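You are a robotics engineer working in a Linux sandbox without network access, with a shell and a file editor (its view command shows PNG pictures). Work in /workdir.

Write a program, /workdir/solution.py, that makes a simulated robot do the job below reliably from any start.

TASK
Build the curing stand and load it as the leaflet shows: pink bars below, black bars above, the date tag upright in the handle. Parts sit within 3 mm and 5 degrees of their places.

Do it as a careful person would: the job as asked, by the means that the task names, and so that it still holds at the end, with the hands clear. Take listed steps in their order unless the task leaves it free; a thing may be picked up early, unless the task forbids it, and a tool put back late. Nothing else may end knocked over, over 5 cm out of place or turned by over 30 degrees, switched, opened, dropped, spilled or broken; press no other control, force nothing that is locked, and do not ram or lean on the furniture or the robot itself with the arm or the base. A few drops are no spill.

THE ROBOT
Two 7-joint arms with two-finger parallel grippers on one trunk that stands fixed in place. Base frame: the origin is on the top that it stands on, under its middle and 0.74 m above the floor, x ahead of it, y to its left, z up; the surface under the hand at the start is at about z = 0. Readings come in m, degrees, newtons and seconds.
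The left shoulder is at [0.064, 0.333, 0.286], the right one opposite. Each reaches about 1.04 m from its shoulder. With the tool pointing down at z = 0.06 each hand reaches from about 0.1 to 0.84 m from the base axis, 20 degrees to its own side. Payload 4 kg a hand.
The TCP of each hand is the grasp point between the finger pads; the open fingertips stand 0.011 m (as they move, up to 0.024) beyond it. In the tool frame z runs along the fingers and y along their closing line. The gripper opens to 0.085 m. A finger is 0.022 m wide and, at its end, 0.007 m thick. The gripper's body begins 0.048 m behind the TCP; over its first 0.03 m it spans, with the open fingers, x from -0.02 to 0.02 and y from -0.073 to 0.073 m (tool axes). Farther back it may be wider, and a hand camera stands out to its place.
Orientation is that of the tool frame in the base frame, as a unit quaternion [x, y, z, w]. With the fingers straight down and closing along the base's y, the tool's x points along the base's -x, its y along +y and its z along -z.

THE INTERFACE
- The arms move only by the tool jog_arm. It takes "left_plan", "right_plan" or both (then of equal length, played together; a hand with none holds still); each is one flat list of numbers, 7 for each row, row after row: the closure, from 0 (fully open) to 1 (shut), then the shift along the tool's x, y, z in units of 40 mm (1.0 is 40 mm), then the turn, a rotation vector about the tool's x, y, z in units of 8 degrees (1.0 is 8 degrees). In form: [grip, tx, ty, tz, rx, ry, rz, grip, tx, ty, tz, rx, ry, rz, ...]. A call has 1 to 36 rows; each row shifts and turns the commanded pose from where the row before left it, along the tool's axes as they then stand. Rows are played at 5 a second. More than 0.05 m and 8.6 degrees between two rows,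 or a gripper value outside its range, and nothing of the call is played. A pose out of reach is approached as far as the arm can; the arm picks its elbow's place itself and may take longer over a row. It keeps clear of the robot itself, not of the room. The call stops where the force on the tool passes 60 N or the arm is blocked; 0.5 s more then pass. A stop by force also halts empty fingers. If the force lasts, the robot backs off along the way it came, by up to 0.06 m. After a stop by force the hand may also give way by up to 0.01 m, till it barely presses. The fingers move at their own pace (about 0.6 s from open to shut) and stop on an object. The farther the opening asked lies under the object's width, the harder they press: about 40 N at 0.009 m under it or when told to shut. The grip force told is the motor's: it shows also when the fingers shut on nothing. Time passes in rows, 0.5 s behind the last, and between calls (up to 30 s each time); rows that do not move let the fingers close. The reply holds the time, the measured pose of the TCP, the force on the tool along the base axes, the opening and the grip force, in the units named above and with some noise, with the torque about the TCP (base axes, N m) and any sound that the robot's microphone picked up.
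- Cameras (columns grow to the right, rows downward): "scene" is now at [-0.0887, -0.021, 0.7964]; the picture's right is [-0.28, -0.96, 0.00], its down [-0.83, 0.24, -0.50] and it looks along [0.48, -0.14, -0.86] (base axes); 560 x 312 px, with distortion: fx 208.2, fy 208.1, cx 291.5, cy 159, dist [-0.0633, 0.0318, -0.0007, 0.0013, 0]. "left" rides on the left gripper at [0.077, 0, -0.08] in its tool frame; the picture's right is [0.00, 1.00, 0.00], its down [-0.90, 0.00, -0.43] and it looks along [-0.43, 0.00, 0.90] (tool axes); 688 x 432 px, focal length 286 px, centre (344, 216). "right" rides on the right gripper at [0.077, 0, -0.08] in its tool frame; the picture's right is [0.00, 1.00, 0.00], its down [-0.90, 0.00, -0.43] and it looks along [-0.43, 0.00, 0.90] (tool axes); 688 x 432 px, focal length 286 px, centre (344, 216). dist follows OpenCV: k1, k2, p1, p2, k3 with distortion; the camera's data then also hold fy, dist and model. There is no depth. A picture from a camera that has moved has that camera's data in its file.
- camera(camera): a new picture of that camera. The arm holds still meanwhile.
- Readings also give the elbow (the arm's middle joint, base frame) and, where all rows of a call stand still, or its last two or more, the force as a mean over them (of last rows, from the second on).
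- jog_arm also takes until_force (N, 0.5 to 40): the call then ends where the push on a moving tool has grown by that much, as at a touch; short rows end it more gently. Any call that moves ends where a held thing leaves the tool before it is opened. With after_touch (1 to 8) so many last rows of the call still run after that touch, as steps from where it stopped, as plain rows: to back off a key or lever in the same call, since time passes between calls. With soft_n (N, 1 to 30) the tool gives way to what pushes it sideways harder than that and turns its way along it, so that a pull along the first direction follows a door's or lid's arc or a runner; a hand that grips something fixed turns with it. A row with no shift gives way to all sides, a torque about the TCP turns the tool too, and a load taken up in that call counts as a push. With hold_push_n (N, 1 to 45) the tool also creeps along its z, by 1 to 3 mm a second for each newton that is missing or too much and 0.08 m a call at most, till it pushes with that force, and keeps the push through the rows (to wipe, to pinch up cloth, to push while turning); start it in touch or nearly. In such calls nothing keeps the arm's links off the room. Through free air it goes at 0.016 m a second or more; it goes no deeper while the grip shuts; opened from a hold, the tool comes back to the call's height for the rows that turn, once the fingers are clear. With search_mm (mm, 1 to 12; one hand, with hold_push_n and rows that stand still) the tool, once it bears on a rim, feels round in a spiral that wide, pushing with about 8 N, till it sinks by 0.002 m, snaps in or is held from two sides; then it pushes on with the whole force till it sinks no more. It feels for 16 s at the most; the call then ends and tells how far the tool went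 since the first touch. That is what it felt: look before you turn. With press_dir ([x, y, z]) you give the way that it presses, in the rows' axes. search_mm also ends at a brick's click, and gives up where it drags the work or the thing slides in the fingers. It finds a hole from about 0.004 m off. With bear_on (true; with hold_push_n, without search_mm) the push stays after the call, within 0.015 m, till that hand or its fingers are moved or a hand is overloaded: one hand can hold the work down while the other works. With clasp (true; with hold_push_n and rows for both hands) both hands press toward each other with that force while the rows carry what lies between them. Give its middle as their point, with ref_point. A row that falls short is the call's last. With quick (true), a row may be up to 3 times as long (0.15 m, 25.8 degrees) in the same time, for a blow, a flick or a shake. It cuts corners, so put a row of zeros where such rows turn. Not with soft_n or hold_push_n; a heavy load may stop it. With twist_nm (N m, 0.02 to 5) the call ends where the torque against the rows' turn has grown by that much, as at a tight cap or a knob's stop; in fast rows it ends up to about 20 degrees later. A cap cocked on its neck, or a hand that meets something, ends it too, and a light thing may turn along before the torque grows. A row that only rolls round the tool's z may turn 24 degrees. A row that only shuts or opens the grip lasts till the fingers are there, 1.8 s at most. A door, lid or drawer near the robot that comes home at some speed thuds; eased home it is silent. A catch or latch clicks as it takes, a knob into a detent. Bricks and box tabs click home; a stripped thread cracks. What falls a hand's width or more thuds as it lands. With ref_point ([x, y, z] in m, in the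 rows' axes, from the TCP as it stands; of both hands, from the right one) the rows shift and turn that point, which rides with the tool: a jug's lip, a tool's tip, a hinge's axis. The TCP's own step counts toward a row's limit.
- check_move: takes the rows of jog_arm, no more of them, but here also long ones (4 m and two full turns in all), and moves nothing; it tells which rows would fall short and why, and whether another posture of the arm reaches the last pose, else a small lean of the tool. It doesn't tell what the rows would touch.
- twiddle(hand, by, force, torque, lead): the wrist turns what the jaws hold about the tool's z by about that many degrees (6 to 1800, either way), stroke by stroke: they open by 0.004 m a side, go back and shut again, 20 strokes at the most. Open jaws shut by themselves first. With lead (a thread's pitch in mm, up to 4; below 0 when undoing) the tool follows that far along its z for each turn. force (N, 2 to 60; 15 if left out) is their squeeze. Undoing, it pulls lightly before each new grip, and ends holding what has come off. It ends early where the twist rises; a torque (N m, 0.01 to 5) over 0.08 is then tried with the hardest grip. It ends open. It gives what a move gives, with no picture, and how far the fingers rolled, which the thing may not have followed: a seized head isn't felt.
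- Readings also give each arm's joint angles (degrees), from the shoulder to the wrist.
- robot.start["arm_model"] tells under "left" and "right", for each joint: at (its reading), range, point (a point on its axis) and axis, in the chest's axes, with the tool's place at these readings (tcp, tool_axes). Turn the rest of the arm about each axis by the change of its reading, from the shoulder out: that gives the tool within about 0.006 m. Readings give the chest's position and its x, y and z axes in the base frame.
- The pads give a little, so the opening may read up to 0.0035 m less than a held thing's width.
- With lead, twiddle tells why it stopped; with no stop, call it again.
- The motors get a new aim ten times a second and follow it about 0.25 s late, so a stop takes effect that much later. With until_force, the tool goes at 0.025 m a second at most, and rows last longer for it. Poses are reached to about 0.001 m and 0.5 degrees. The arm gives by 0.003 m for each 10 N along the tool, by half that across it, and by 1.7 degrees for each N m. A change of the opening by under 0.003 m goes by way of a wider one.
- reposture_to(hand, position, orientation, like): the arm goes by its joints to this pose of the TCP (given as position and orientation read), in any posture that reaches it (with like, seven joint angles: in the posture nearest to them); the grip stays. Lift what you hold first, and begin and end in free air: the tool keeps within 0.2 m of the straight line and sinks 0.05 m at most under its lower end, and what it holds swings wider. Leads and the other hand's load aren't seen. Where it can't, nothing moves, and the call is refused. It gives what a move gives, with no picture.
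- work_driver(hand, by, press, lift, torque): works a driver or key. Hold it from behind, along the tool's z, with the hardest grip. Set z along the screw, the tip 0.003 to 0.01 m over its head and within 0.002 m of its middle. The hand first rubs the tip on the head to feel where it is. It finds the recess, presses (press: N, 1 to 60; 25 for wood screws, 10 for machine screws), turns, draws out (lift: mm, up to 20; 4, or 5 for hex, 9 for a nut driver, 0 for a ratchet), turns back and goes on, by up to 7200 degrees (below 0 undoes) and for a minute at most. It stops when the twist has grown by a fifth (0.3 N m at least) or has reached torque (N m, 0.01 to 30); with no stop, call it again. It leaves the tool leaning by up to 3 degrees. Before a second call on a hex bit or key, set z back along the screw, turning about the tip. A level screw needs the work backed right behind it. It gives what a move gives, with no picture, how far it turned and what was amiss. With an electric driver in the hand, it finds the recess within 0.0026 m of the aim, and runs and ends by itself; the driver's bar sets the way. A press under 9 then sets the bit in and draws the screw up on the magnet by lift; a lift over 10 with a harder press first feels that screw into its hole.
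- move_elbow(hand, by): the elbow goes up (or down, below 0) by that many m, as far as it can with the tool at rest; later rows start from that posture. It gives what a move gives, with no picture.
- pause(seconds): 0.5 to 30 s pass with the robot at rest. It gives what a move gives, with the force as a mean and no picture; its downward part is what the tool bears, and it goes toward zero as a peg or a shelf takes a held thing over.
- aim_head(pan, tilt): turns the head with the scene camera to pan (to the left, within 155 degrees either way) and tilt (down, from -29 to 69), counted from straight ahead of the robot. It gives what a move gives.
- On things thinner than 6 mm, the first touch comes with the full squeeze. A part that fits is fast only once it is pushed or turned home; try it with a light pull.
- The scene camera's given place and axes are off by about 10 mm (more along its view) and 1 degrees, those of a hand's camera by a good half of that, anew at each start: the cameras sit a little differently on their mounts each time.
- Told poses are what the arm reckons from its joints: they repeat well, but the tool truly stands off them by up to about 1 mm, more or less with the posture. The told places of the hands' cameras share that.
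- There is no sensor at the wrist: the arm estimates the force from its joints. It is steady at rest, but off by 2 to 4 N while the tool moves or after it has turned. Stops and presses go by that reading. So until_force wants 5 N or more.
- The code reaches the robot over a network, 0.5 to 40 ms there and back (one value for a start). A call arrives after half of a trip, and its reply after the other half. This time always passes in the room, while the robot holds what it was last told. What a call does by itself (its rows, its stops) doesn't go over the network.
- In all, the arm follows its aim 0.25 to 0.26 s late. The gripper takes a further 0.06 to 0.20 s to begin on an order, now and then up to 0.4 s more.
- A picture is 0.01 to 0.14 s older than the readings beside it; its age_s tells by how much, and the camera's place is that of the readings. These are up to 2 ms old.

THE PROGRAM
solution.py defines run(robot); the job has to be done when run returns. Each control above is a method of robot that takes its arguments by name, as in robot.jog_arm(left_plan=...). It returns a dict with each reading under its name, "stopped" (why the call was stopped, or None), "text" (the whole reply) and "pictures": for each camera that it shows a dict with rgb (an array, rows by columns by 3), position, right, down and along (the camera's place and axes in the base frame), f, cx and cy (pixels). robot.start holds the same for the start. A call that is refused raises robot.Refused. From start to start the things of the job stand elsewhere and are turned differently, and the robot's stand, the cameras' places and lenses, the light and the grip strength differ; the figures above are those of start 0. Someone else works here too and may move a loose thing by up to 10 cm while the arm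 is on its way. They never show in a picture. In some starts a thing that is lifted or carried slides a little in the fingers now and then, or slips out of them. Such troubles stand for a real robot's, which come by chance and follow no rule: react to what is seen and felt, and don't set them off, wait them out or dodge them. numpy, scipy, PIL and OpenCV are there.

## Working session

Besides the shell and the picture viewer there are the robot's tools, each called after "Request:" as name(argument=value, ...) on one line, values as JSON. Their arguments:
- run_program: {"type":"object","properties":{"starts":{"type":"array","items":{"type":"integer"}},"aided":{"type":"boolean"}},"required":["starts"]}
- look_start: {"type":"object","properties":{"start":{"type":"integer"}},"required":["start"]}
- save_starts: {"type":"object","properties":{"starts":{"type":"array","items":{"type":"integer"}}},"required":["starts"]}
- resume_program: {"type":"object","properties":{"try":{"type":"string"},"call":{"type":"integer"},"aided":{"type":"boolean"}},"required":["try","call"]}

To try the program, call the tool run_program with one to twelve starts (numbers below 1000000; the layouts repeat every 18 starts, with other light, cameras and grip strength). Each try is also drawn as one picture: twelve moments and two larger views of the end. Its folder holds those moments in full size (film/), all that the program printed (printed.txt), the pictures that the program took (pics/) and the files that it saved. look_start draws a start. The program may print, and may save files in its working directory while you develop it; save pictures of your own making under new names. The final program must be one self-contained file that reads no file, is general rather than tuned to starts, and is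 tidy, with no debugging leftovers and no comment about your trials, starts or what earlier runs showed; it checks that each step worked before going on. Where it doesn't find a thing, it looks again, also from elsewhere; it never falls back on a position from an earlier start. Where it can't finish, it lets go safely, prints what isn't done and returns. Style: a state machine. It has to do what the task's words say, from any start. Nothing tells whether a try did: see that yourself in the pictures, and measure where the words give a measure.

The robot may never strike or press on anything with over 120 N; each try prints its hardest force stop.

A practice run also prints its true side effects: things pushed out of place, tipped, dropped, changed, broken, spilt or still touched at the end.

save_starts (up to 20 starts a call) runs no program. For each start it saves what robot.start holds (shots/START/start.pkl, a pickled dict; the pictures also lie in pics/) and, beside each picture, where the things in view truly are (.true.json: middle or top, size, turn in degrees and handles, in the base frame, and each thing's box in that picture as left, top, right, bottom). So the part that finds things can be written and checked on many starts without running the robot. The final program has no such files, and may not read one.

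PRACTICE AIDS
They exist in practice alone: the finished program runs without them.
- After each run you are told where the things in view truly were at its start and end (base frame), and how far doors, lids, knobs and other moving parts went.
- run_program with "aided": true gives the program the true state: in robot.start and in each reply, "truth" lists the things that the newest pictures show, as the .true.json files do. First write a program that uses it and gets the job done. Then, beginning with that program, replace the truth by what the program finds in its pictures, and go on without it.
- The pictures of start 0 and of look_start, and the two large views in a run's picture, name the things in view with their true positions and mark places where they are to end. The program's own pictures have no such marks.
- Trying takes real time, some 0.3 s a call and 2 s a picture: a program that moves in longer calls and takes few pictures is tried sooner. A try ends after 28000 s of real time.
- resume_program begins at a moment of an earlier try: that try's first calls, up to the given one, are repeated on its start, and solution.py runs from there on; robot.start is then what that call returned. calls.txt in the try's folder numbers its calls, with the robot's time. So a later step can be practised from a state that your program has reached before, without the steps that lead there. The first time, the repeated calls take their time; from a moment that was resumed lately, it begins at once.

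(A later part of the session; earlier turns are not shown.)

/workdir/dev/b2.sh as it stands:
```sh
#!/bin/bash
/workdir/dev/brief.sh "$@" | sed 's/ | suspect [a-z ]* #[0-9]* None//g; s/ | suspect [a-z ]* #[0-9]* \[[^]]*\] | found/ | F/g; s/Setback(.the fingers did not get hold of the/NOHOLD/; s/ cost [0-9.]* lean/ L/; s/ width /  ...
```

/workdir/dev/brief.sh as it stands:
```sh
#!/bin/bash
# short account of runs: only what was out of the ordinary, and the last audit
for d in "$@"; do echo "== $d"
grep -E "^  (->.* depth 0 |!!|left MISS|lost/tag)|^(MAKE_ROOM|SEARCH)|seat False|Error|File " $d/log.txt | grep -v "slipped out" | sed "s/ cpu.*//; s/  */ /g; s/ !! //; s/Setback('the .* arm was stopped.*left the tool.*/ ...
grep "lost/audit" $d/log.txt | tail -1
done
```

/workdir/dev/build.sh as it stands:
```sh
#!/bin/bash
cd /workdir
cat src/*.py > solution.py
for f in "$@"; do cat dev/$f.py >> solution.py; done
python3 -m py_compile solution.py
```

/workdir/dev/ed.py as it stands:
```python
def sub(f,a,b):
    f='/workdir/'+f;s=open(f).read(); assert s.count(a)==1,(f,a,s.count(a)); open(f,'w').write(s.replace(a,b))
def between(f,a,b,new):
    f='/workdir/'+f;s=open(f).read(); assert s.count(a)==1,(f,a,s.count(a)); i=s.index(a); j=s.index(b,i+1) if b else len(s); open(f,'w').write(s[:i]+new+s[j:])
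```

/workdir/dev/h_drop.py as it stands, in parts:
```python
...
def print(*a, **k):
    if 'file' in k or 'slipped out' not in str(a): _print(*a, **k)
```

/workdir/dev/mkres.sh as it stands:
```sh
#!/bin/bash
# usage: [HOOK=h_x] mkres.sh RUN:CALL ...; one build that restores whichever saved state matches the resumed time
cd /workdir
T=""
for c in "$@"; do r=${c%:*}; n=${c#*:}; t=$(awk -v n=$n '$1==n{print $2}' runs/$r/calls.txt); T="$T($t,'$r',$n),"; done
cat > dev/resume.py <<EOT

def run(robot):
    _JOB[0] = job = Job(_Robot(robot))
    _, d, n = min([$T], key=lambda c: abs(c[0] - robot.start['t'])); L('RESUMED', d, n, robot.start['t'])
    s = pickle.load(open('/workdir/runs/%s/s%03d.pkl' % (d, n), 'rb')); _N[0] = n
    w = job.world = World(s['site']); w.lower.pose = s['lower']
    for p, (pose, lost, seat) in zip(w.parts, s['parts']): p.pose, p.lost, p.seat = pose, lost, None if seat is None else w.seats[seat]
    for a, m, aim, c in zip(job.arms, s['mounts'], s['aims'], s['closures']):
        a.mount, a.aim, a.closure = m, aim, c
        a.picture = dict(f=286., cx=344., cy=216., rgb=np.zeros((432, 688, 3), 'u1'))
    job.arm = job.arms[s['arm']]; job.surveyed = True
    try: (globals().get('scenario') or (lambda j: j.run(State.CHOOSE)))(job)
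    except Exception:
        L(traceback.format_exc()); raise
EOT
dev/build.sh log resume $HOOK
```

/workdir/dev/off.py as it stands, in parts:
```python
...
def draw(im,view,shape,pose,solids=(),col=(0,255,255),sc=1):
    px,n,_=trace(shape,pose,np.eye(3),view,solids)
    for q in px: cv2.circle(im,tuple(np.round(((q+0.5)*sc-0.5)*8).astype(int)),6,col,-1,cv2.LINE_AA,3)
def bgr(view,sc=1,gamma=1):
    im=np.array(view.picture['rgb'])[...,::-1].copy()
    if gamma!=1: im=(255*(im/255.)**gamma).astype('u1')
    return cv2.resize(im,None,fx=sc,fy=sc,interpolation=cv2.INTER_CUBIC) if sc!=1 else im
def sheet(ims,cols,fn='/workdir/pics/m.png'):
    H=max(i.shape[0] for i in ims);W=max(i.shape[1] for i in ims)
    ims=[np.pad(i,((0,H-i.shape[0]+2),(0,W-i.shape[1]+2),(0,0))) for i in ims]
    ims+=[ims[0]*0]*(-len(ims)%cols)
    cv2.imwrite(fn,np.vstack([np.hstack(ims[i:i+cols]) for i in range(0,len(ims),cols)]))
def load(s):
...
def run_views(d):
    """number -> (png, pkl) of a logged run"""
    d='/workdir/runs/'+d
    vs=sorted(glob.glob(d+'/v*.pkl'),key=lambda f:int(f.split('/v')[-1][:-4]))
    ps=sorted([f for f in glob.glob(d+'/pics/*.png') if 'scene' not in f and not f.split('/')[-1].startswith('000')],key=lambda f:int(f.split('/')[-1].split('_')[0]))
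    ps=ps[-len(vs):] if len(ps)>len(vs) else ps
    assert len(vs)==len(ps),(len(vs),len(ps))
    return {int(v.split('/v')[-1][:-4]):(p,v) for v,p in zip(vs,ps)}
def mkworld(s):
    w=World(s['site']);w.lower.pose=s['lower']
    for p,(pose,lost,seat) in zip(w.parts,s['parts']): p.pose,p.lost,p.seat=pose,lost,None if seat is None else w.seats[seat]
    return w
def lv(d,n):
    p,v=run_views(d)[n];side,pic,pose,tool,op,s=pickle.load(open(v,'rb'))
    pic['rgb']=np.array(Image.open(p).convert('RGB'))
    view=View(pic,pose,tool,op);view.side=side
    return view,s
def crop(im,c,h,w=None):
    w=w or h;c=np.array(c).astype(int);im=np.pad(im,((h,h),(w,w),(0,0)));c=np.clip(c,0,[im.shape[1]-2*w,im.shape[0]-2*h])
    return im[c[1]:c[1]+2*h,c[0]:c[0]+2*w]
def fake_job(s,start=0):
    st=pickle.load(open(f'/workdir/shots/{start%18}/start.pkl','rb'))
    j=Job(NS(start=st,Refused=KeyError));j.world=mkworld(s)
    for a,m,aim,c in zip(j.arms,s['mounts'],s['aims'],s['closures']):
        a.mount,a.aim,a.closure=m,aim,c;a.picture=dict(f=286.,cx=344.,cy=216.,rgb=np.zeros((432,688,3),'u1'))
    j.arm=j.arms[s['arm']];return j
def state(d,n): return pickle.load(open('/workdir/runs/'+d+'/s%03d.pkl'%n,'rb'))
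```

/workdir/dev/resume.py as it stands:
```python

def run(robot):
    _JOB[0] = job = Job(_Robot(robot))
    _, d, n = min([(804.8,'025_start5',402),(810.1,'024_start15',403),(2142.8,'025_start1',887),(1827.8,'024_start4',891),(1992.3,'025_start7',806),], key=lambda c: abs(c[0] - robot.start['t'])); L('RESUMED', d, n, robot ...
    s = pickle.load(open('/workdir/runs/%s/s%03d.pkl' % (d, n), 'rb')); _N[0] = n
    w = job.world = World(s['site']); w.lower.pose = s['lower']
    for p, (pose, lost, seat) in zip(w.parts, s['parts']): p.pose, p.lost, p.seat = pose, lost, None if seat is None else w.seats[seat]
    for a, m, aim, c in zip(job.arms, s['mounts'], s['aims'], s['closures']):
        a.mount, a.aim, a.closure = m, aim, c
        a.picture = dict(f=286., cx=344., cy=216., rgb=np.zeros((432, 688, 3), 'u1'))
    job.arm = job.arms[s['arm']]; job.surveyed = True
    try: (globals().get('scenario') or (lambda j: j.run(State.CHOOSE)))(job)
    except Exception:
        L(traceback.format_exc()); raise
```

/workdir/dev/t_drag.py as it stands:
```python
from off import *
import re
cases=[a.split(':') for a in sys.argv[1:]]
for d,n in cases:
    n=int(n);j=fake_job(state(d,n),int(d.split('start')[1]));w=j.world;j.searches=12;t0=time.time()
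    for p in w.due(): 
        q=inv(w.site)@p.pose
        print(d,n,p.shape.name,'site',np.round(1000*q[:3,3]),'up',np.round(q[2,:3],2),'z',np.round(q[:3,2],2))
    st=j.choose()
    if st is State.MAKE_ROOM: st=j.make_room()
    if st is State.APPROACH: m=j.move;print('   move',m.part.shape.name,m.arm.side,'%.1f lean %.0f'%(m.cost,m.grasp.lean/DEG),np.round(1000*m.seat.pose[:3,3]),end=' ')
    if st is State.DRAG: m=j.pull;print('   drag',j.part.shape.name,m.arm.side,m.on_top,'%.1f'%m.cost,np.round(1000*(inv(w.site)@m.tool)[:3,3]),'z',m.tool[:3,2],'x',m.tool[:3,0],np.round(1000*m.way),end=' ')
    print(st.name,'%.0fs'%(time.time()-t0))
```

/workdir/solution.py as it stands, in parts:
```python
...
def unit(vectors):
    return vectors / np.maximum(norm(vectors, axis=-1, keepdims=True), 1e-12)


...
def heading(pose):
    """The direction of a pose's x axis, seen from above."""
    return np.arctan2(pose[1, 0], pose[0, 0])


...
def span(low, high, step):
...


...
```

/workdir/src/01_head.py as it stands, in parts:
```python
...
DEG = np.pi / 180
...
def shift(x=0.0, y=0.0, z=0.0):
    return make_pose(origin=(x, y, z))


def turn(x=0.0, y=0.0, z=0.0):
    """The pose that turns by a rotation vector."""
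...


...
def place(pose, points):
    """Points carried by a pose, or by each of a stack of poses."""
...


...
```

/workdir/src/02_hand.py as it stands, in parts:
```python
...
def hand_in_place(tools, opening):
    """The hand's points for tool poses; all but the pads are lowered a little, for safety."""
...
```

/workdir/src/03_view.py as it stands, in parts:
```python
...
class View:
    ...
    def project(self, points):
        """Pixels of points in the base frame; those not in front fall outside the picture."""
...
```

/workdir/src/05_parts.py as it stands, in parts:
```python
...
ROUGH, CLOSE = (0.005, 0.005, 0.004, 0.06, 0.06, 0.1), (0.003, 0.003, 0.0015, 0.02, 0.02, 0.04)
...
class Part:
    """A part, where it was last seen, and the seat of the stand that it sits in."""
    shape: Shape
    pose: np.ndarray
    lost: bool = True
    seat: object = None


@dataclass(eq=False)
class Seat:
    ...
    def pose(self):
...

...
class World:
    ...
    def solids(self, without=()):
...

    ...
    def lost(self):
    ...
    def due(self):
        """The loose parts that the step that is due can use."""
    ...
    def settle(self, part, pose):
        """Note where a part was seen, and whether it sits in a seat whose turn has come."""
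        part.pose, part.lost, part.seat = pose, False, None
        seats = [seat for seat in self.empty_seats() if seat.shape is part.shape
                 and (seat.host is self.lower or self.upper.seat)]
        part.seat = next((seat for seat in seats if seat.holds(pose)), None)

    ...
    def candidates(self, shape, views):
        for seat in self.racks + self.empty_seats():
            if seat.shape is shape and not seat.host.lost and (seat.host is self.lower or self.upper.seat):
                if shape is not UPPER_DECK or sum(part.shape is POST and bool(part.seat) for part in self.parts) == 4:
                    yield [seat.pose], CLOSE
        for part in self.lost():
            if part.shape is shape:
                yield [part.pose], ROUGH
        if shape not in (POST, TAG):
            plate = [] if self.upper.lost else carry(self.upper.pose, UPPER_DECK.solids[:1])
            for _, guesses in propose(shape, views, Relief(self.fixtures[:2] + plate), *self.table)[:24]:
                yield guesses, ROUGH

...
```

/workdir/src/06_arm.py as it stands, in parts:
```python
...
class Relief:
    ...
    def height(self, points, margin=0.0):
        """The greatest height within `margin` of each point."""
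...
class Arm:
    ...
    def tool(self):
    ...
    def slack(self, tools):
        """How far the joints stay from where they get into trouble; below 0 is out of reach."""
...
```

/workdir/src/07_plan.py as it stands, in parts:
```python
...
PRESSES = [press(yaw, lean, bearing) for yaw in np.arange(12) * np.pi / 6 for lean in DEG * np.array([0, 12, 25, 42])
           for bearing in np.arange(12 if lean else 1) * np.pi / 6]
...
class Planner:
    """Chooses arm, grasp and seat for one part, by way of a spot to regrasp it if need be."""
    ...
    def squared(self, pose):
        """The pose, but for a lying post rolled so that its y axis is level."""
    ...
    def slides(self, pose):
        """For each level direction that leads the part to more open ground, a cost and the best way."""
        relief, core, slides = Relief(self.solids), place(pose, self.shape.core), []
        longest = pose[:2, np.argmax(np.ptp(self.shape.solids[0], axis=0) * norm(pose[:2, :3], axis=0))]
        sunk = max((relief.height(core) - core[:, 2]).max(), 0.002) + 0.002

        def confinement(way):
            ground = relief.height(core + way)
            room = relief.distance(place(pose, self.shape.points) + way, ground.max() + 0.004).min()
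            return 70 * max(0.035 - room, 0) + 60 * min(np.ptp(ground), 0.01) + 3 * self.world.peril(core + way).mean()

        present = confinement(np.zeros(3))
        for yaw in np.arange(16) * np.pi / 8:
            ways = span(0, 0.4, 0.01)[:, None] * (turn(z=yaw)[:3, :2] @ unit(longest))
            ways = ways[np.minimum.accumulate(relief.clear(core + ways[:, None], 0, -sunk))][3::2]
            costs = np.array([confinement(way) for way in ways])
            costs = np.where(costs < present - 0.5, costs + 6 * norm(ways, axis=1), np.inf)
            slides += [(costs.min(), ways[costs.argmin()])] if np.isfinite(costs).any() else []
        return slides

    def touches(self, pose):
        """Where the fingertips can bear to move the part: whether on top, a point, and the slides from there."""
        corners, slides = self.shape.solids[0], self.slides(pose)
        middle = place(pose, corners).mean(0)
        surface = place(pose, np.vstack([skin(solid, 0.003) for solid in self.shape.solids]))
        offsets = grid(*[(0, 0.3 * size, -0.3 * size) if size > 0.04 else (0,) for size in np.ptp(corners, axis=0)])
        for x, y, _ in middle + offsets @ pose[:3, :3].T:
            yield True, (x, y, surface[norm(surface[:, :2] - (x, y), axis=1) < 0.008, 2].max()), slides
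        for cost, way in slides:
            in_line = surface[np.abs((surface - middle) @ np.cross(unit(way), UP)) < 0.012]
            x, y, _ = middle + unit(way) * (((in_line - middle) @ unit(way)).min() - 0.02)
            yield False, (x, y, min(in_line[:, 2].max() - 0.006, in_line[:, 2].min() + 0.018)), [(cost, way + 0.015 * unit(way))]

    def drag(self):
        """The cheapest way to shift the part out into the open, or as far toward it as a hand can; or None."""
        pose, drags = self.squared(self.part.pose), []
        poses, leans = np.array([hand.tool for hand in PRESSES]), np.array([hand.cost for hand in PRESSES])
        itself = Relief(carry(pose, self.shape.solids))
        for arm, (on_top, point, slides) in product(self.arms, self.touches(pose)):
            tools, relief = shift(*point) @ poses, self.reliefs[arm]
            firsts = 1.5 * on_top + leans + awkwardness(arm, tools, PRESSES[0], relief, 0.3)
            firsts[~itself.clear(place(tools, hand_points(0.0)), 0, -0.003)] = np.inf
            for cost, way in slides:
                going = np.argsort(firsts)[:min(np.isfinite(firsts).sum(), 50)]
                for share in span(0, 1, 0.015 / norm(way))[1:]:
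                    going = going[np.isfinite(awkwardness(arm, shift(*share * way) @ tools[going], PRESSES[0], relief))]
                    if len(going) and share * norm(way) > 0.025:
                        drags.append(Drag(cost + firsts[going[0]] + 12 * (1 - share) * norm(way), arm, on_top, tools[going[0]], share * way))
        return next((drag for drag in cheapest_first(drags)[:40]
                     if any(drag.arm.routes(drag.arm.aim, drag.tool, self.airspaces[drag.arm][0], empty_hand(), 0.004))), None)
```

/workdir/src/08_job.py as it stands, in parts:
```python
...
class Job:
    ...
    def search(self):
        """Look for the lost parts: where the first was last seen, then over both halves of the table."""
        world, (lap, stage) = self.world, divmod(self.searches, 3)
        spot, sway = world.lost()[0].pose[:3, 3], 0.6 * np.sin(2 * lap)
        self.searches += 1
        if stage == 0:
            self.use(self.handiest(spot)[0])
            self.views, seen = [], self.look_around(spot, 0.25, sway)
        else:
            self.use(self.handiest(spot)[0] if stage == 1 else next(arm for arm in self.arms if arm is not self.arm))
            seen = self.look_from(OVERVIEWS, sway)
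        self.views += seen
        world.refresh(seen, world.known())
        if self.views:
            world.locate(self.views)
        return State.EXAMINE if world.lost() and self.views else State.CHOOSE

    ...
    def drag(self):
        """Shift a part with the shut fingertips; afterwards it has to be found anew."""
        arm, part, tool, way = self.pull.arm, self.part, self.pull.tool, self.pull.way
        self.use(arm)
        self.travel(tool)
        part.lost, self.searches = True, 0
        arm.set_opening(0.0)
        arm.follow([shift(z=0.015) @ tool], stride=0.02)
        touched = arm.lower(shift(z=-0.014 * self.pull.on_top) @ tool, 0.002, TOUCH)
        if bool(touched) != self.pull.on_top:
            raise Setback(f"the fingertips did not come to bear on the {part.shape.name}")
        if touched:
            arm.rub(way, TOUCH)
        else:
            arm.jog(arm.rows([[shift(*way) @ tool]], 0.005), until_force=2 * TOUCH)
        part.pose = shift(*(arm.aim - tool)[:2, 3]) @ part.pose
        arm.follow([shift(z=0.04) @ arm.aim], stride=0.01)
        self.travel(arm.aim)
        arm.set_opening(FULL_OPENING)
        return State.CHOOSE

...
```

View /workdir/pics/m.png

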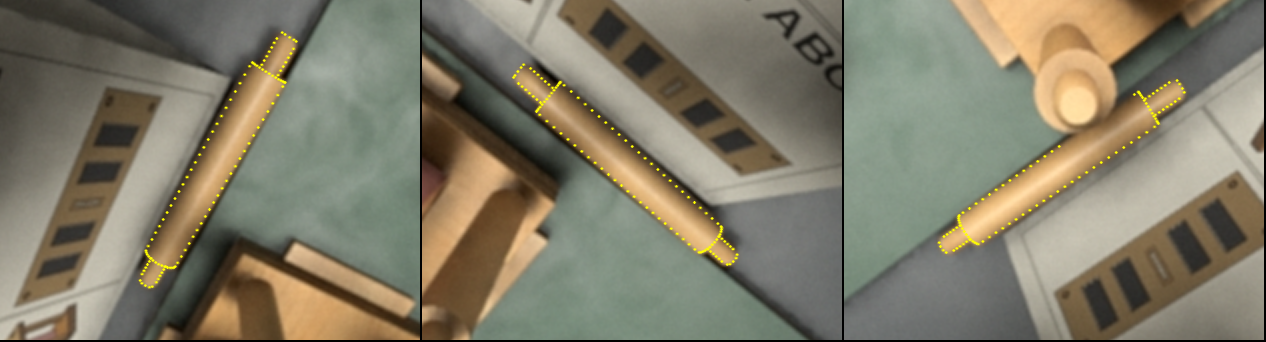

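```bash
cd /workdir/dev && cat > t_x.py <<'EOF'
from off import *
j=fake_job(state('029_start5',505),5);w=j.world;p=w.due()[0];pl=Planner(w,j.arms,p,Counter());pose=pl.squared(p.pose)
for c,pt,sl in pl.touches(pose):
    print(c,1000*place(inv(w.site),np.array([pt]))[0],[(round(float(a),1),np.round(1000*b)) for a,b in sl])
    T=shift(*pt)@PRESSES[0].tool;rel=pl.reliefs[j.arms[1]]
    for yaw in (150,180,210,270):
        Q=T@turn(z=yaw*DEG);P=hand_in_place(Q[None],0.008)[0];cl=P[:,2]-rel.height(P,0.002);i=cl.argmin();print('  ',yaw,Q[:3,0],'%.1f'%(1000*cl[i]),1000*place(inv(w.site),P[i:i+1])[0],'slack',[round(float(a.slack(Q))/DEG) for a in j.arms])
EOF
python3 t_x.py
```

```text
True [  85.17 -170.96   18.  ] []
   150 [-0.87 -0.5   0.  ] -70.3 [  49.9  -137.81   79.23] slack [36, -23]
   180 [-1. -0.  0.] 8.7 [  74.18 -166.95   17.74] slack [19, -7]
   210 [-0.87  0.5  -0.  ] -31.3 [  39.96 -133.27  118.22] slack [-11, 22]
   270 [-0.  1. -0.] -12.8 [ 155.18 -151.    116.22] slack [11, 22]
True [  84.13 -200.94   18.  ] []
   150 [-0.87 -0.5   0.  ] -33.3 [  49.16 -140.3   116.22] slack [33, -20]
   180 [-1. -0.  0.] 8.7 [  78.63 -196.94   17.74] slack [21, -10]
   210 [-0.87  0.5  -0.  ] 1.2 [  99.15 -196.92   17.74] slack [-9, 20]
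   270 [-0.  1. -0.] -8.8 [ 154.14 -180.98  116.22] slack [9, 20]
True [  86.22 -140.98   18.  ] []
   150 [-0.87 -0.5   0.  ] -16.3 [  46.34 -137.97  133.22] slack [39, -27]
   180 [-1. -0.  0.] -16.3 [  46.22 -140.96  133.22] slack [17, -3]
   210 [-0.87  0.5  -0.  ] -16.3 [  47.23 -132.06  133.22] slack [-13, 23]
   270 [-0.  1. -0.] -79.5 [  45.56 -136.29   69.99] slack [13, 23]
```

```bash
cd /workdir/dev && cat > e8.py <<'EOF'
from ed import *
sub('src/07_plan.py','''        longest = pose[:2, np.argmax(np.ptp(self.shape.solids[0], axis=0) * norm(pose[:2, :3], axis=0))]
''','''        x, y = pose[:2, np.argmax(np.ptp(self.shape.solids[0], axis=0) * norm(pose[:2, :3], axis=0))]
''')
sub('src/07_plan.py','''        for yaw in np.arange(16) * np.pi / 8:
            ways = span(0, 0.4, 0.01)[:, None] * (turn(z=yaw)[:3, :2] @ unit(longest))
''','''        for yaw in np.r_[heading(self.world.site) + np.arange(12) * np.pi / 6, np.arctan2(y, x) + np.arange(4) * np.pi / 2]:
            ways = span(0, 0.4, 0.01)[:, None] * turn(z=yaw)[:3, 0]
''')
sub('src/07_plan.py','firsts = 1.5 * on_top + leans','firsts = (1.5 + 3 * leans if on_top else leans)')
sub('src/05_parts.py','''    """A part, where it was last seen, and the seat of the stand that it sits in."""
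''','''    """A part, where it was last seen, how far it was pushed since, and the seat of the stand that it sits in."""
''')
sub('src/05_parts.py','''    seat: object = None

''','''    seat: object = None
    pushed: np.ndarray = field(default_factory=lambda: np.zeros(3))

''')
sub('src/05_parts.py','''        part.pose, part.lost, part.seat = pose, False, None
''','''        part.pose, part.lost, part.seat, part.pushed = pose, False, None, np.zeros(3)
''')
sub('src/05_parts.py','''                yield [part.pose], ROUGH
''','''                shares = np.linspace(1, 0, int(norm(part.pushed) / 0.008) + 1)
                yield [shift(*share * part.pushed) @ part.pose for share in shares], ROUGH
''')
sub('src/08_job.py','''        part.pose = shift(*(arm.aim - tool)[:2, 3]) @ part.pose
''','''        part.pushed = (arm.aim - tool)[:3, 3] * (1, 1, 0)
''')
sub('src/08_job.py','''        spot, sway = world.lost()[0].pose[:3, 3], 0.6''','''        spot, sway = world.lost()[0].pose[:3, 3] + 0.7 * world.lost()[0].pushed, 0.6''')
EOF
python3 e8.py; python3 t_drag.py 029_start5:455 029_start5:505 025_start7:806; cd ..; head -1 runs/029_start5/calls.txt; wc -l runs/029_start5/calls.txt;  HOOK=h_step dev/mkres.sh 029_start5:505 024_start15:403 025_start1:887 024_start4:891 025_start7:806; grep "min(\[" solution.py | tail -1
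```

```text
029_start5 455 post site [  85. -157.    9.] up [-0.25  0.97 -0.  ] z [-0.  1. -0.]
   drag post left True 7.0 [  85. -187.   42.] z [ 0.  0. -1.] x [-1.  0.  0.] [  0. -75.   0.] DRAG 3s
029_start5 505 post site [  85. -171.    9.] up [ 1.    0.08 -0.  ] z [-0.03 -1.   -0.  ]
   drag post right True 6.6 [  84. -201.   42.] z [ 0.  0. -1.] x [-0.87  0.5   0.  ] [   0. -105.    0.] DRAG 3s
025_start7 806 post site [ 81. 124.  17.] up [ 0.12  0.99 -0.04] z [ 0.03 -1.   -0.04]
   drag post left False 8.4 [81. 36. 48.] z [-0.1   0.18 -0.98] x [-0.99 -0.01  0.1 ] [-0. 75.  0.] DRAG 6s
1 4.7 s jog_arm
507 runs/029_start5/calls.txt
    _, d, n = min([(1099.9,'029_start5',505),(810.1,'024_start15',403),(2142.8,'025_start1',887),(1827.8,'024_start4',891),(1992.3,'025_start7',806),], key=lambda c: abs(c[0] - robot.start['t'])); L('RESUMED', d, n, robot.start['t'])
```

```bash
cd /workdir/dev && cat > e8.py <<'EOF'
from ed import *
sub('src/07_plan.py','''        for x, y, _ in middle + offsets @ pose[:3, :3].T:
            yield True, (x, y, surface[norm(surface[:, :2] - (x, y), axis=1) < 0.008, 2].max()), slides
''','''        for offset in offsets @ pose[:3, :3].T:
            x, y, _ = middle + offset
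            top = surface[norm(surface[:, :2] - (x, y), axis=1) < 0.008, 2].max()
            yield True, (x, y, top), [(cost + 25 * offset @ unit(way), way) for cost, way in slides]
''')
EOF
python3 e8.py; cd ..; HOOK=h_step dev/mkres.sh 029_start5:505 024_start15:403 025_start1:887 024_start4:891 025_start7:806
```

```text
(no output)
```

Request:
resume_program(try="029_start5", call=505)

```text
start 5: the program ran to its end; ended at 1428 s after 146 calls; force stops 0; side effects: none; picture: runs/030_start5/film.png
truly, at the start (base frame, m): upper deck middle [0.228, 0.005, 0.035], turned 85.0 degrees; post middle [0.272, 0.235, 0.077], turned -90.0 degrees; post middle [0.272, 0.3, 0.077], turned -90.0 degrees; post middle [0.272, -0.195, 0.077], turned -90.0 degrees; post middle [0.272, -0.26, 0.077], turned -90.0 degrees; rose soap middle [0.363, 0.39, 0.051], turned -108.0 degrees; rose soap middle [0.24, -0.46, 0.014], turned -41.0 degrees; rose soap middle [0.361, 0.245, 0.051], turned 58.0 degrees; rose soap middle [0.097, -0.228, 0.042], turned 149.0 degrees; charcoal soap middle [0.342, -0.22, 0.051], turned 86.0 degrees; charcoal soap middle [0.253, 0.401, 0.051], turned -63.0 degrees; charcoal soap middle [0.434, -0.37, 0.051], turned 9.0 degrees; charcoal soap middle [0.43, 0.543, 0.042], turned 95.0 degrees; date tag middle [0.2, -0.227, 0.036], turned -90.0 degrees; lower deck middle [0.392, 0.02, 0.021], turned -90.0 degrees; leaflet middle [0.584, 0.02, 0.133], turned -90.0 degrees
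truly, at the end (base frame, m): upper deck middle [0.228, 0.005, 0.035], turned 85.0 degrees; post middle [0.349, 0.155, 0.083], turned -45.0 degrees; post middle [0.435, -0.115, 0.083], turned 170.0 degrees; post middle [0.435, 0.156, 0.083], turned -139.0 degrees; post middle [0.349, -0.115, 0.083], turned -90.0 degrees; rose soap middle [0.392, 0.065, 0.069], turned 180.0 degrees; rose soap middle [0.393, -0.075, 0.069], turned -180.0 degrees; rose soap middle [0.392, -0.025, 0.069], turned -180.0 degrees; rose soap middle [0.393, 0.115, 0.069], turned 180.0 degrees; charcoal soap middle [0.342, -0.22, 0.051], turned 86.0 degrees; charcoal soap middle [0.253, 0.401, 0.051], turned -63.0 degrees; charcoal soap middle [0.434, -0.37, 0.051], turned 9.0 degrees; charcoal soap middle [0.43, 0.544, 0.042], turned 95.0 degrees; date tag middle [0.2, -0.227, 0.036], turned -90.0 degrees; washcloth middle [0.256, -0.854, 0.02], its own corners [[0.263, -0.857, 0.003], [0.31, -0.958, 0.003], [0.157, -0.831, 0.003], [0.3, -0.712, 0.004]], 32% lying open; slat middle [0.097, -0.765, 0.009], turned -92.0 degrees
approach: the post is not where it was
not in place: 1 x upper deck, 4 x black bar, 1 x date tag
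```

Request:
resume_program(try="024_start4", call=891)

```text
start 4: the program ran to its end; ended at 2202 s after 211 calls; force stops 0; side effects: cs bar1 was dropped, not set down; cs bar6 was dropped, not set down; cs bar7 was dropped, not set down; cs deck was dropped, not set down; cs bar0 was dropped, not set down; cs bar3 was dropped, not set down; picture: runs/031_start4/film.png
truly, at the start (base frame, m): upper deck middle [0.209, 0.061, 0.035], turned 53.0 degrees; post middle [0.322, 0.285, 0.077], turned -90.0 degrees; post middle [0.322, 0.35, 0.077], turned -90.0 degrees; post middle [0.322, -0.145, 0.077], turned -90.0 degrees; post middle [0.322, -0.21, 0.077], turned -90.0 degrees; rose soap middle [0.259, 0.282, 0.051], turned -2.0 degrees; rose soap middle [0.341, -0.351, 0.051], turned 92.0 degrees; rose soap middle [0.404, 0.357, 0.051], turned 20.0 degrees; rose soap middle [0.122, -0.196, 0.042], turned -64.0 degrees; charcoal soap middle [0.257, -0.302, 0.051], turned 107.0 degrees; charcoal soap middle [0.242, 0.387, 0.051], turned -54.0 degrees; charcoal soap middle [0.4, -0.297, 0.051], turned 77.0 degrees; charcoal soap middle [0.34, 0.432, 0.051], turned 14.0 degrees; date tag middle [0.25, -0.177, 0.036], turned -90.0 degrees; lower deck middle [0.442, 0.07, 0.021], turned -90.0 degrees; leaflet middle [0.632, 0.07, 0.133], turned -90.0 degrees
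truly, at the end (base frame, m): upper deck middle [0.443, 0.07, 0.159], turned 90.0 degrees; post middle [0.399, -0.065, 0.083], turned -74.0 degrees; post middle [0.399, 0.205, 0.083], turned 180.0 degrees; post middle [0.485, 0.205, 0.083], turned 25.0 degrees; post middle [0.485, -0.065, 0.083], turned -60.0 degrees; rose soap middle [0.442, 0.165, 0.069], turned 0.0 degrees; rose soap middle [0.442, -0.025, 0.069], turned -180.0 degrees; rose soap middle [0.442, 0.024, 0.069], turned 0.0 degrees; rose soap middle [0.442, 0.115, 0.069], turned -180.0 degrees; charcoal soap middle [0.443, 0.116, 0.181], turned -180.0 degrees; charcoal soap middle [0.444, 0.025, 0.181], turned -180.0 degrees; charcoal soap middle [0.444, -0.024, 0.181], turned -180.0 degrees; charcoal soap middle [0.444, 0.166, 0.181], turned -180.0 degrees; date tag middle [0.443, 0.07, 0.196], turned 0.0 degrees; washcloth middle [0.306, -0.803, 0.02], its own corners [[0.313, -0.807, 0.003], [0.36, -0.908, 0.003], [0.207, -0.781, 0.003], [0.35, -0.662, 0.004]], 32% lying open; slat middle [0.147, -0.715, 0.009], turned -92.0 degrees
align: the date tag has slid too far in the fingers
reroute: had to put the date tag down
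approach: the date tag is not where it was
insert: the date tag does not go into its place
reroute: had to put the date tag down
done
```

```bash
cd /workdir && dev/b2.sh runs/030_start5 runs/031_start4;  grep -B1 -A3 "until_force': 7.0" runs/031_start4/log.txt | grep -E "jog_arm" | sed "s/J=\[[^]]*\]//"| cut -c1-125 | head -24
```

```text
== runs/030_start5
MAKE_ROOM (#505)
drag post right top cost 7.4 at [476 -150 44] z [0.1 0.18 -0.98] by [0 -150 0] | S#520 | found post 0.65 [480 -176 9] u[1 0.08 0 ]
MAKE_ROOM (#526)
drag post right top cost 5.5 at [480 -206 42] z [-0 0 -1] by [0 -110 0] | S#539 | found post 0.67 [481 -212 9] u[1 0.08 0 ]
MAKE_ROOM (#545)
drag post right behind cost 4.2 at [477 -135 38] z [0 0.67 -0.74] by [0 -85 0] | S#553 | found post 0.73 [481 -266 9] u[1 0.08 -0 ]
MAKE_ROOM (#559)
drag post right behind cost 0.5 at [449 -248 36] z [-0 0 -1] by [56 -32 0] | S#567 | F post 0.68 [554 -267 9] u[0.99 0.15 -0 ]
Setback('the post is not where it was') | S#583 | found post 0.73 [554 -267 9] u[0.99 0.15 0 ]
 seat False lost False
  lost/audit po1.1/0.4 pi1.2/1.3 po0.4/0.1 pi0.3/0.3 po0.8/0.2 pi0.5/1.2 po1.0/0.3 pi0.2/0.4
== runs/031_start4
 -> date tag 1 left L 135 w50 from [306 29 11] to [422 450 11 ]
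held date tag True #901 [-7.1 -0 6.4 -0 8.9 0.1]
Setback('the date tag has slid too far in the fingers')
Setback('had to put the date tag down') | S#910 | F date tag 0.82 [425 445 11] u[-0 1 0]
held date tag True #933 [-3.7 0 9.4 0 8.7 -0 ]
 seat False lost False
Setback('the date tag is not where it was') | S#964 | F date tag 0.72 [214 -179 11] u[0.02 0.96 0.3 ] |  left MISS |  left MISS |  left MISS |  left MISS |  left MISS
held date tag True #1029 [0.2 0 -1.2 0 3.6 -0.2] |  left MISS |  left MISS
Setback('the date tag does not go into its place')
Setback('had to put the date tag down') | S#1056 | found date tag 0.76 [182 -50 23] u[-0 -0.01 1 ] |  left MISS
held date tag True #1082 [-0.8 -0.1 1.8 0.2 3.4 -0.2]
 lost/tag top -0.5
  lost/audit da1.1/1.4 bl0.8/0.9 bl1.6/0.5 bl1.1/0.1 bl0.9/0.5
   #898 1847s jog_arm l rows=3  p=[310.5  32.3  32.9] F=[-0. -1.  0.] w=58.0 g=0 
   #899 1849s jog_arm l rows=6 {'until_force': 7.0} p=[310.2  32.9  30.3] F=[-0.  1.  1.] w=58.0 g=0  STOP stopped in row 6 (
   #900 1850s jog_arm l rows=3  p=[309.9  32.5  31.7] F=[-0. -1.  3.] w=50.0 g=26 
   #930 1916s jog_arm l rows=3  p=[415.2 463.8  33.3] F=[2. 1. 0.] w=58.0 g=0 
   #931 1918s jog_arm l rows=6 {'until_force': 7.0} p=[414.6 464.1  30.6] F=[-2.  1.  1.] w=58.0 g=0  STOP stopped in row 6 (
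   #932 1920s jog_arm l rows=3  p=[414.7 464.7  31.9] F=[-3.  0.  3.] w=50.0 g=26 
```

```bash
cd /workdir && awk '/^GRASP \(#92/,/^CHECK/' runs/031_start4/log.txt | grep -vE "jog_arm|err" | cut -c1-150 | head -40; cd dev; cat > t_z.py <<'EOF'
from off import *
d=sys.argv[1];ims=[];V=run_views(d);N=sorted(V)
for n in map(int,sys.argv[2:]):
    v,s=lv(d,n);w=mkworld(s);p=w.parts[s['part']];im=bgr(v,3)
    s2=pickle.load(open(V[N[N.index(n)+1]][1],'rb'))[-1]
    P=v.tool@s['held'] if s['held'] is not None else p.pose
    raw=crop(im.copy(),3*v.project(P[:3,3]),150,200)
    draw(im,v,p.shape,P,(),sc=3)
    if s2['held'] is not None: draw(im,v,p.shape,v.tool@s2['held'],(),(0,0,255),sc=3)
    ims+=[np.vstack([raw,crop(im,3*v.project(P[:3,3]),150,200)])]
sheet(ims,3)
EOF
python3 t_z.py 031_start4 901 933 $(awk '/^GRASP \(#92/,/^CHECK/' ../runs/031_start4/log.txt | grep look | sed -n 3p | sed 's/.*#//; s/ .*//')
```

```text
GRASP (#925)
   #933 look left
      fit0 date tag s=0.43 n=94 d [ 0.23 -0.01 -0.07  0.02  0.98 -0.03] sig [2.18 0.38 2.85 0.43 0.62 0.42] at [425.22 446.59   9.82]
      fit0 date tag s=0.43 n=94 d [ 0.23 -0.01 -0.07  0.02  0.98 -0.03] sig [2.18 0.38 2.85 0.43 0.62 0.42] at [425.22 446.59   9.82]
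      fit date tag s=0.77 n=117 d [-1.62 -0.09 -0.29  0.02  0.1   0.01] sig [1.22 0.29 1.53 0.39 0.41 0.38] at [425.73 445.55  11.28]
      fit date tag s=0.47 n=119 d [ 2.42  0.01  2.59  0.02  3.59 -0.03] sig [2.05 0.38 2.47 0.43 0.68 0.41] at [429.05 439.99  16.86]
      fit date tag s=0.54 n=113 d [ 1.    0.01  0.62 -0.02 -1.03  0.01] sig [2.11 0.37 2.52 0.42 0.68 0.41] at [427.33 442.96  15.86]
      fit date tag s=0.84 n=42 d [ 1.43  0.    0.14 -0.01 -0.51  0.01] sig [2.47 0.4  2.94 0.43 3.73 0.42] at [425.24 446.57  12.97]
      fit date tag s=0.57 n=117 d [-0.76 -0.01 -0.98  0.   -3.78  0.  ] sig [1.51 0.32 1.83 0.42 0.66 0.4 ] at [433.15 432.88  13.14]
      fit date tag s=0.50 n=101 d [ 0.51 -0.01  0.54  0.04  2.49 -0.03] sig [2.05 0.37 2.63 0.43 0.65 0.41] at [431.72 435.37   7.76]
      fit date tag s=0.93 n=23 d [-0.23  0.   -0.17  0.01  0.11 -0.02] sig [2.64 0.4  3.35 0.44 3.73 0.42] at [429.98 438.4    5.87]
      fit date tag s=0.75 n=115 d [-4.33 -0.06  1.04 -0.05  8.75  0.03] sig [1.4  0.32 1.78 0.4  0.42 0.38] at [425.17 446.58  11.43]
      fit date tag s=0.00 n=0 d [0. 0. 0. 0. 0. 0.] sig [1000.  1000.  1000.    57.3   57.3   57.3] at [421.8  452.53   5.7 ]
      fit date tag s=0.00 n=0 d [0. 0. 0. 0. 0. 0.] sig [1000.  1000.  1000.    57.3   57.3   57.3] at [420.04 455.58   2.78]
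      fit date tag s=0.00 n=0 d [0. 0. 0. 0. 0. 0.] sig [1000.  1000.  1000.    57.3   57.3   57.3] at [427.58 442.57   0.61]
      fit date tag s=0.00 n=0 d [0. 0. 0. 0. 0. 0.] sig [1000.  1000.  1000.    57.3   57.3   57.3] at [426.06 445.21  -2.8 ]
      fit date tag s=0.00 n=0 d [0. 0. 0. 0. 0. 0.] sig [1000.  1000.  1000.    57.3   57.3   57.3] at [424.3  448.26  -5.71]
  !! held date tag True #933 [-3.7  0.   9.4  0.   8.7 -0. ]
CARRY (#934)
   #937 1934s move_elbow l rows=0 {'by': 0.2} p=[ 271.  -177.5  166.9] F=[ 1.  2. -0.] w=50.0 g=26 J=[ 48  56 -10  54 -21  92 128]
      text ['left hand out of reach, approached as far as the arm can: row 1']
ALIGN (#937)
   #938 look left
      fit0 date tag s=0.79 n=48 d [-0.23  0.   -0.53 -0.01  0.21  0.01] sig [2.45 0.4  3.11 0.43 3.73 0.4 ] at [ 250.49 -177.58  133.12]
      fit0 date tag s=0.64 n=88 d [-1.29 -0.   -0.35  0.01  0.45 -0.01] sig [2.17 0.33 2.52 0.4  0.89 0.39] at [ 253.82 -177.57  142.12]
      fit date tag s=0.79 n=48 d [-0.24  0.   -0.53 -0.01  0.21  0.01] sig [2.45 0.4  3.11 0.43 3.73 0.4 ] at [ 250.49 -177.58  133.12]
      fit lower deck s=0.00 n=0 d [0. 0. 0. 0. 0. 0.] sig [1000.  1000.  1000.    57.3   57.3   57.3] at [442.59  70.16  32.92]
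   #940 look left
      fit0 date tag s=0.86 n=48 d [-0.54  0.    0.64 -0.    0.    0.  ] sig [2.44 0.4  3.11 0.43 3.73 0.4 ] at [ 250.77 -177.21   60.46]
      fit0 date tag s=0.71 n=116 d [-0.76 -0.02 -0.82  0.02 -0.14  0.  ] sig [1.23 0.3  1.55 0.4  0.46 0.4 ] at [ 253.82 -177.2    71.  ]
      fit date tag s=0.86 n=48 d [-0.54  0.    0.63 -0.    0.    0.  ] sig [2.44 0.4  3.11 0.43 3.73 0.4 ] at [ 250.77 -177.21   60.46]
      fit lower deck s=0.00 n=0 d [0. 0. 0. 0. 0. 0.] sig [1000.  1000.  1000.    57.3   57.3   57.3] at [442.59  70.16  32.92]
INSERT (#940)
   #945 look left
      fit0 date tag s=0.92 n=48 d [ 0.61 -0.   -0.66  0.01 -0.02 -0.01] sig [2.4  0.4  3.06 0.43 3.73 0.4 ] at [ 251.53 -176.91   37.04]
      fit0 date tag s=0.70 n=117 d [-0.31 -0.02 -1.2   0.01 -0.92  0.01] sig [1.2  0.28 1.5  0.4  0.46 0.38] at [ 254.58 -176.93   47.23]
      fit date tag s=0.92 n=48 d [ 0.61 -0.   -0.66  0.01 -0.02 -0.01] sig [2.4  0.4  3.06 0.43 3.73 0.4 ] at [ 251.53 -176.91   37.04]
  left [ 0.27  0.45  1.22  0.16 -0.05 -0.03] tool dz 0.3
RELEASE (#945)
CHECK (#947)
```

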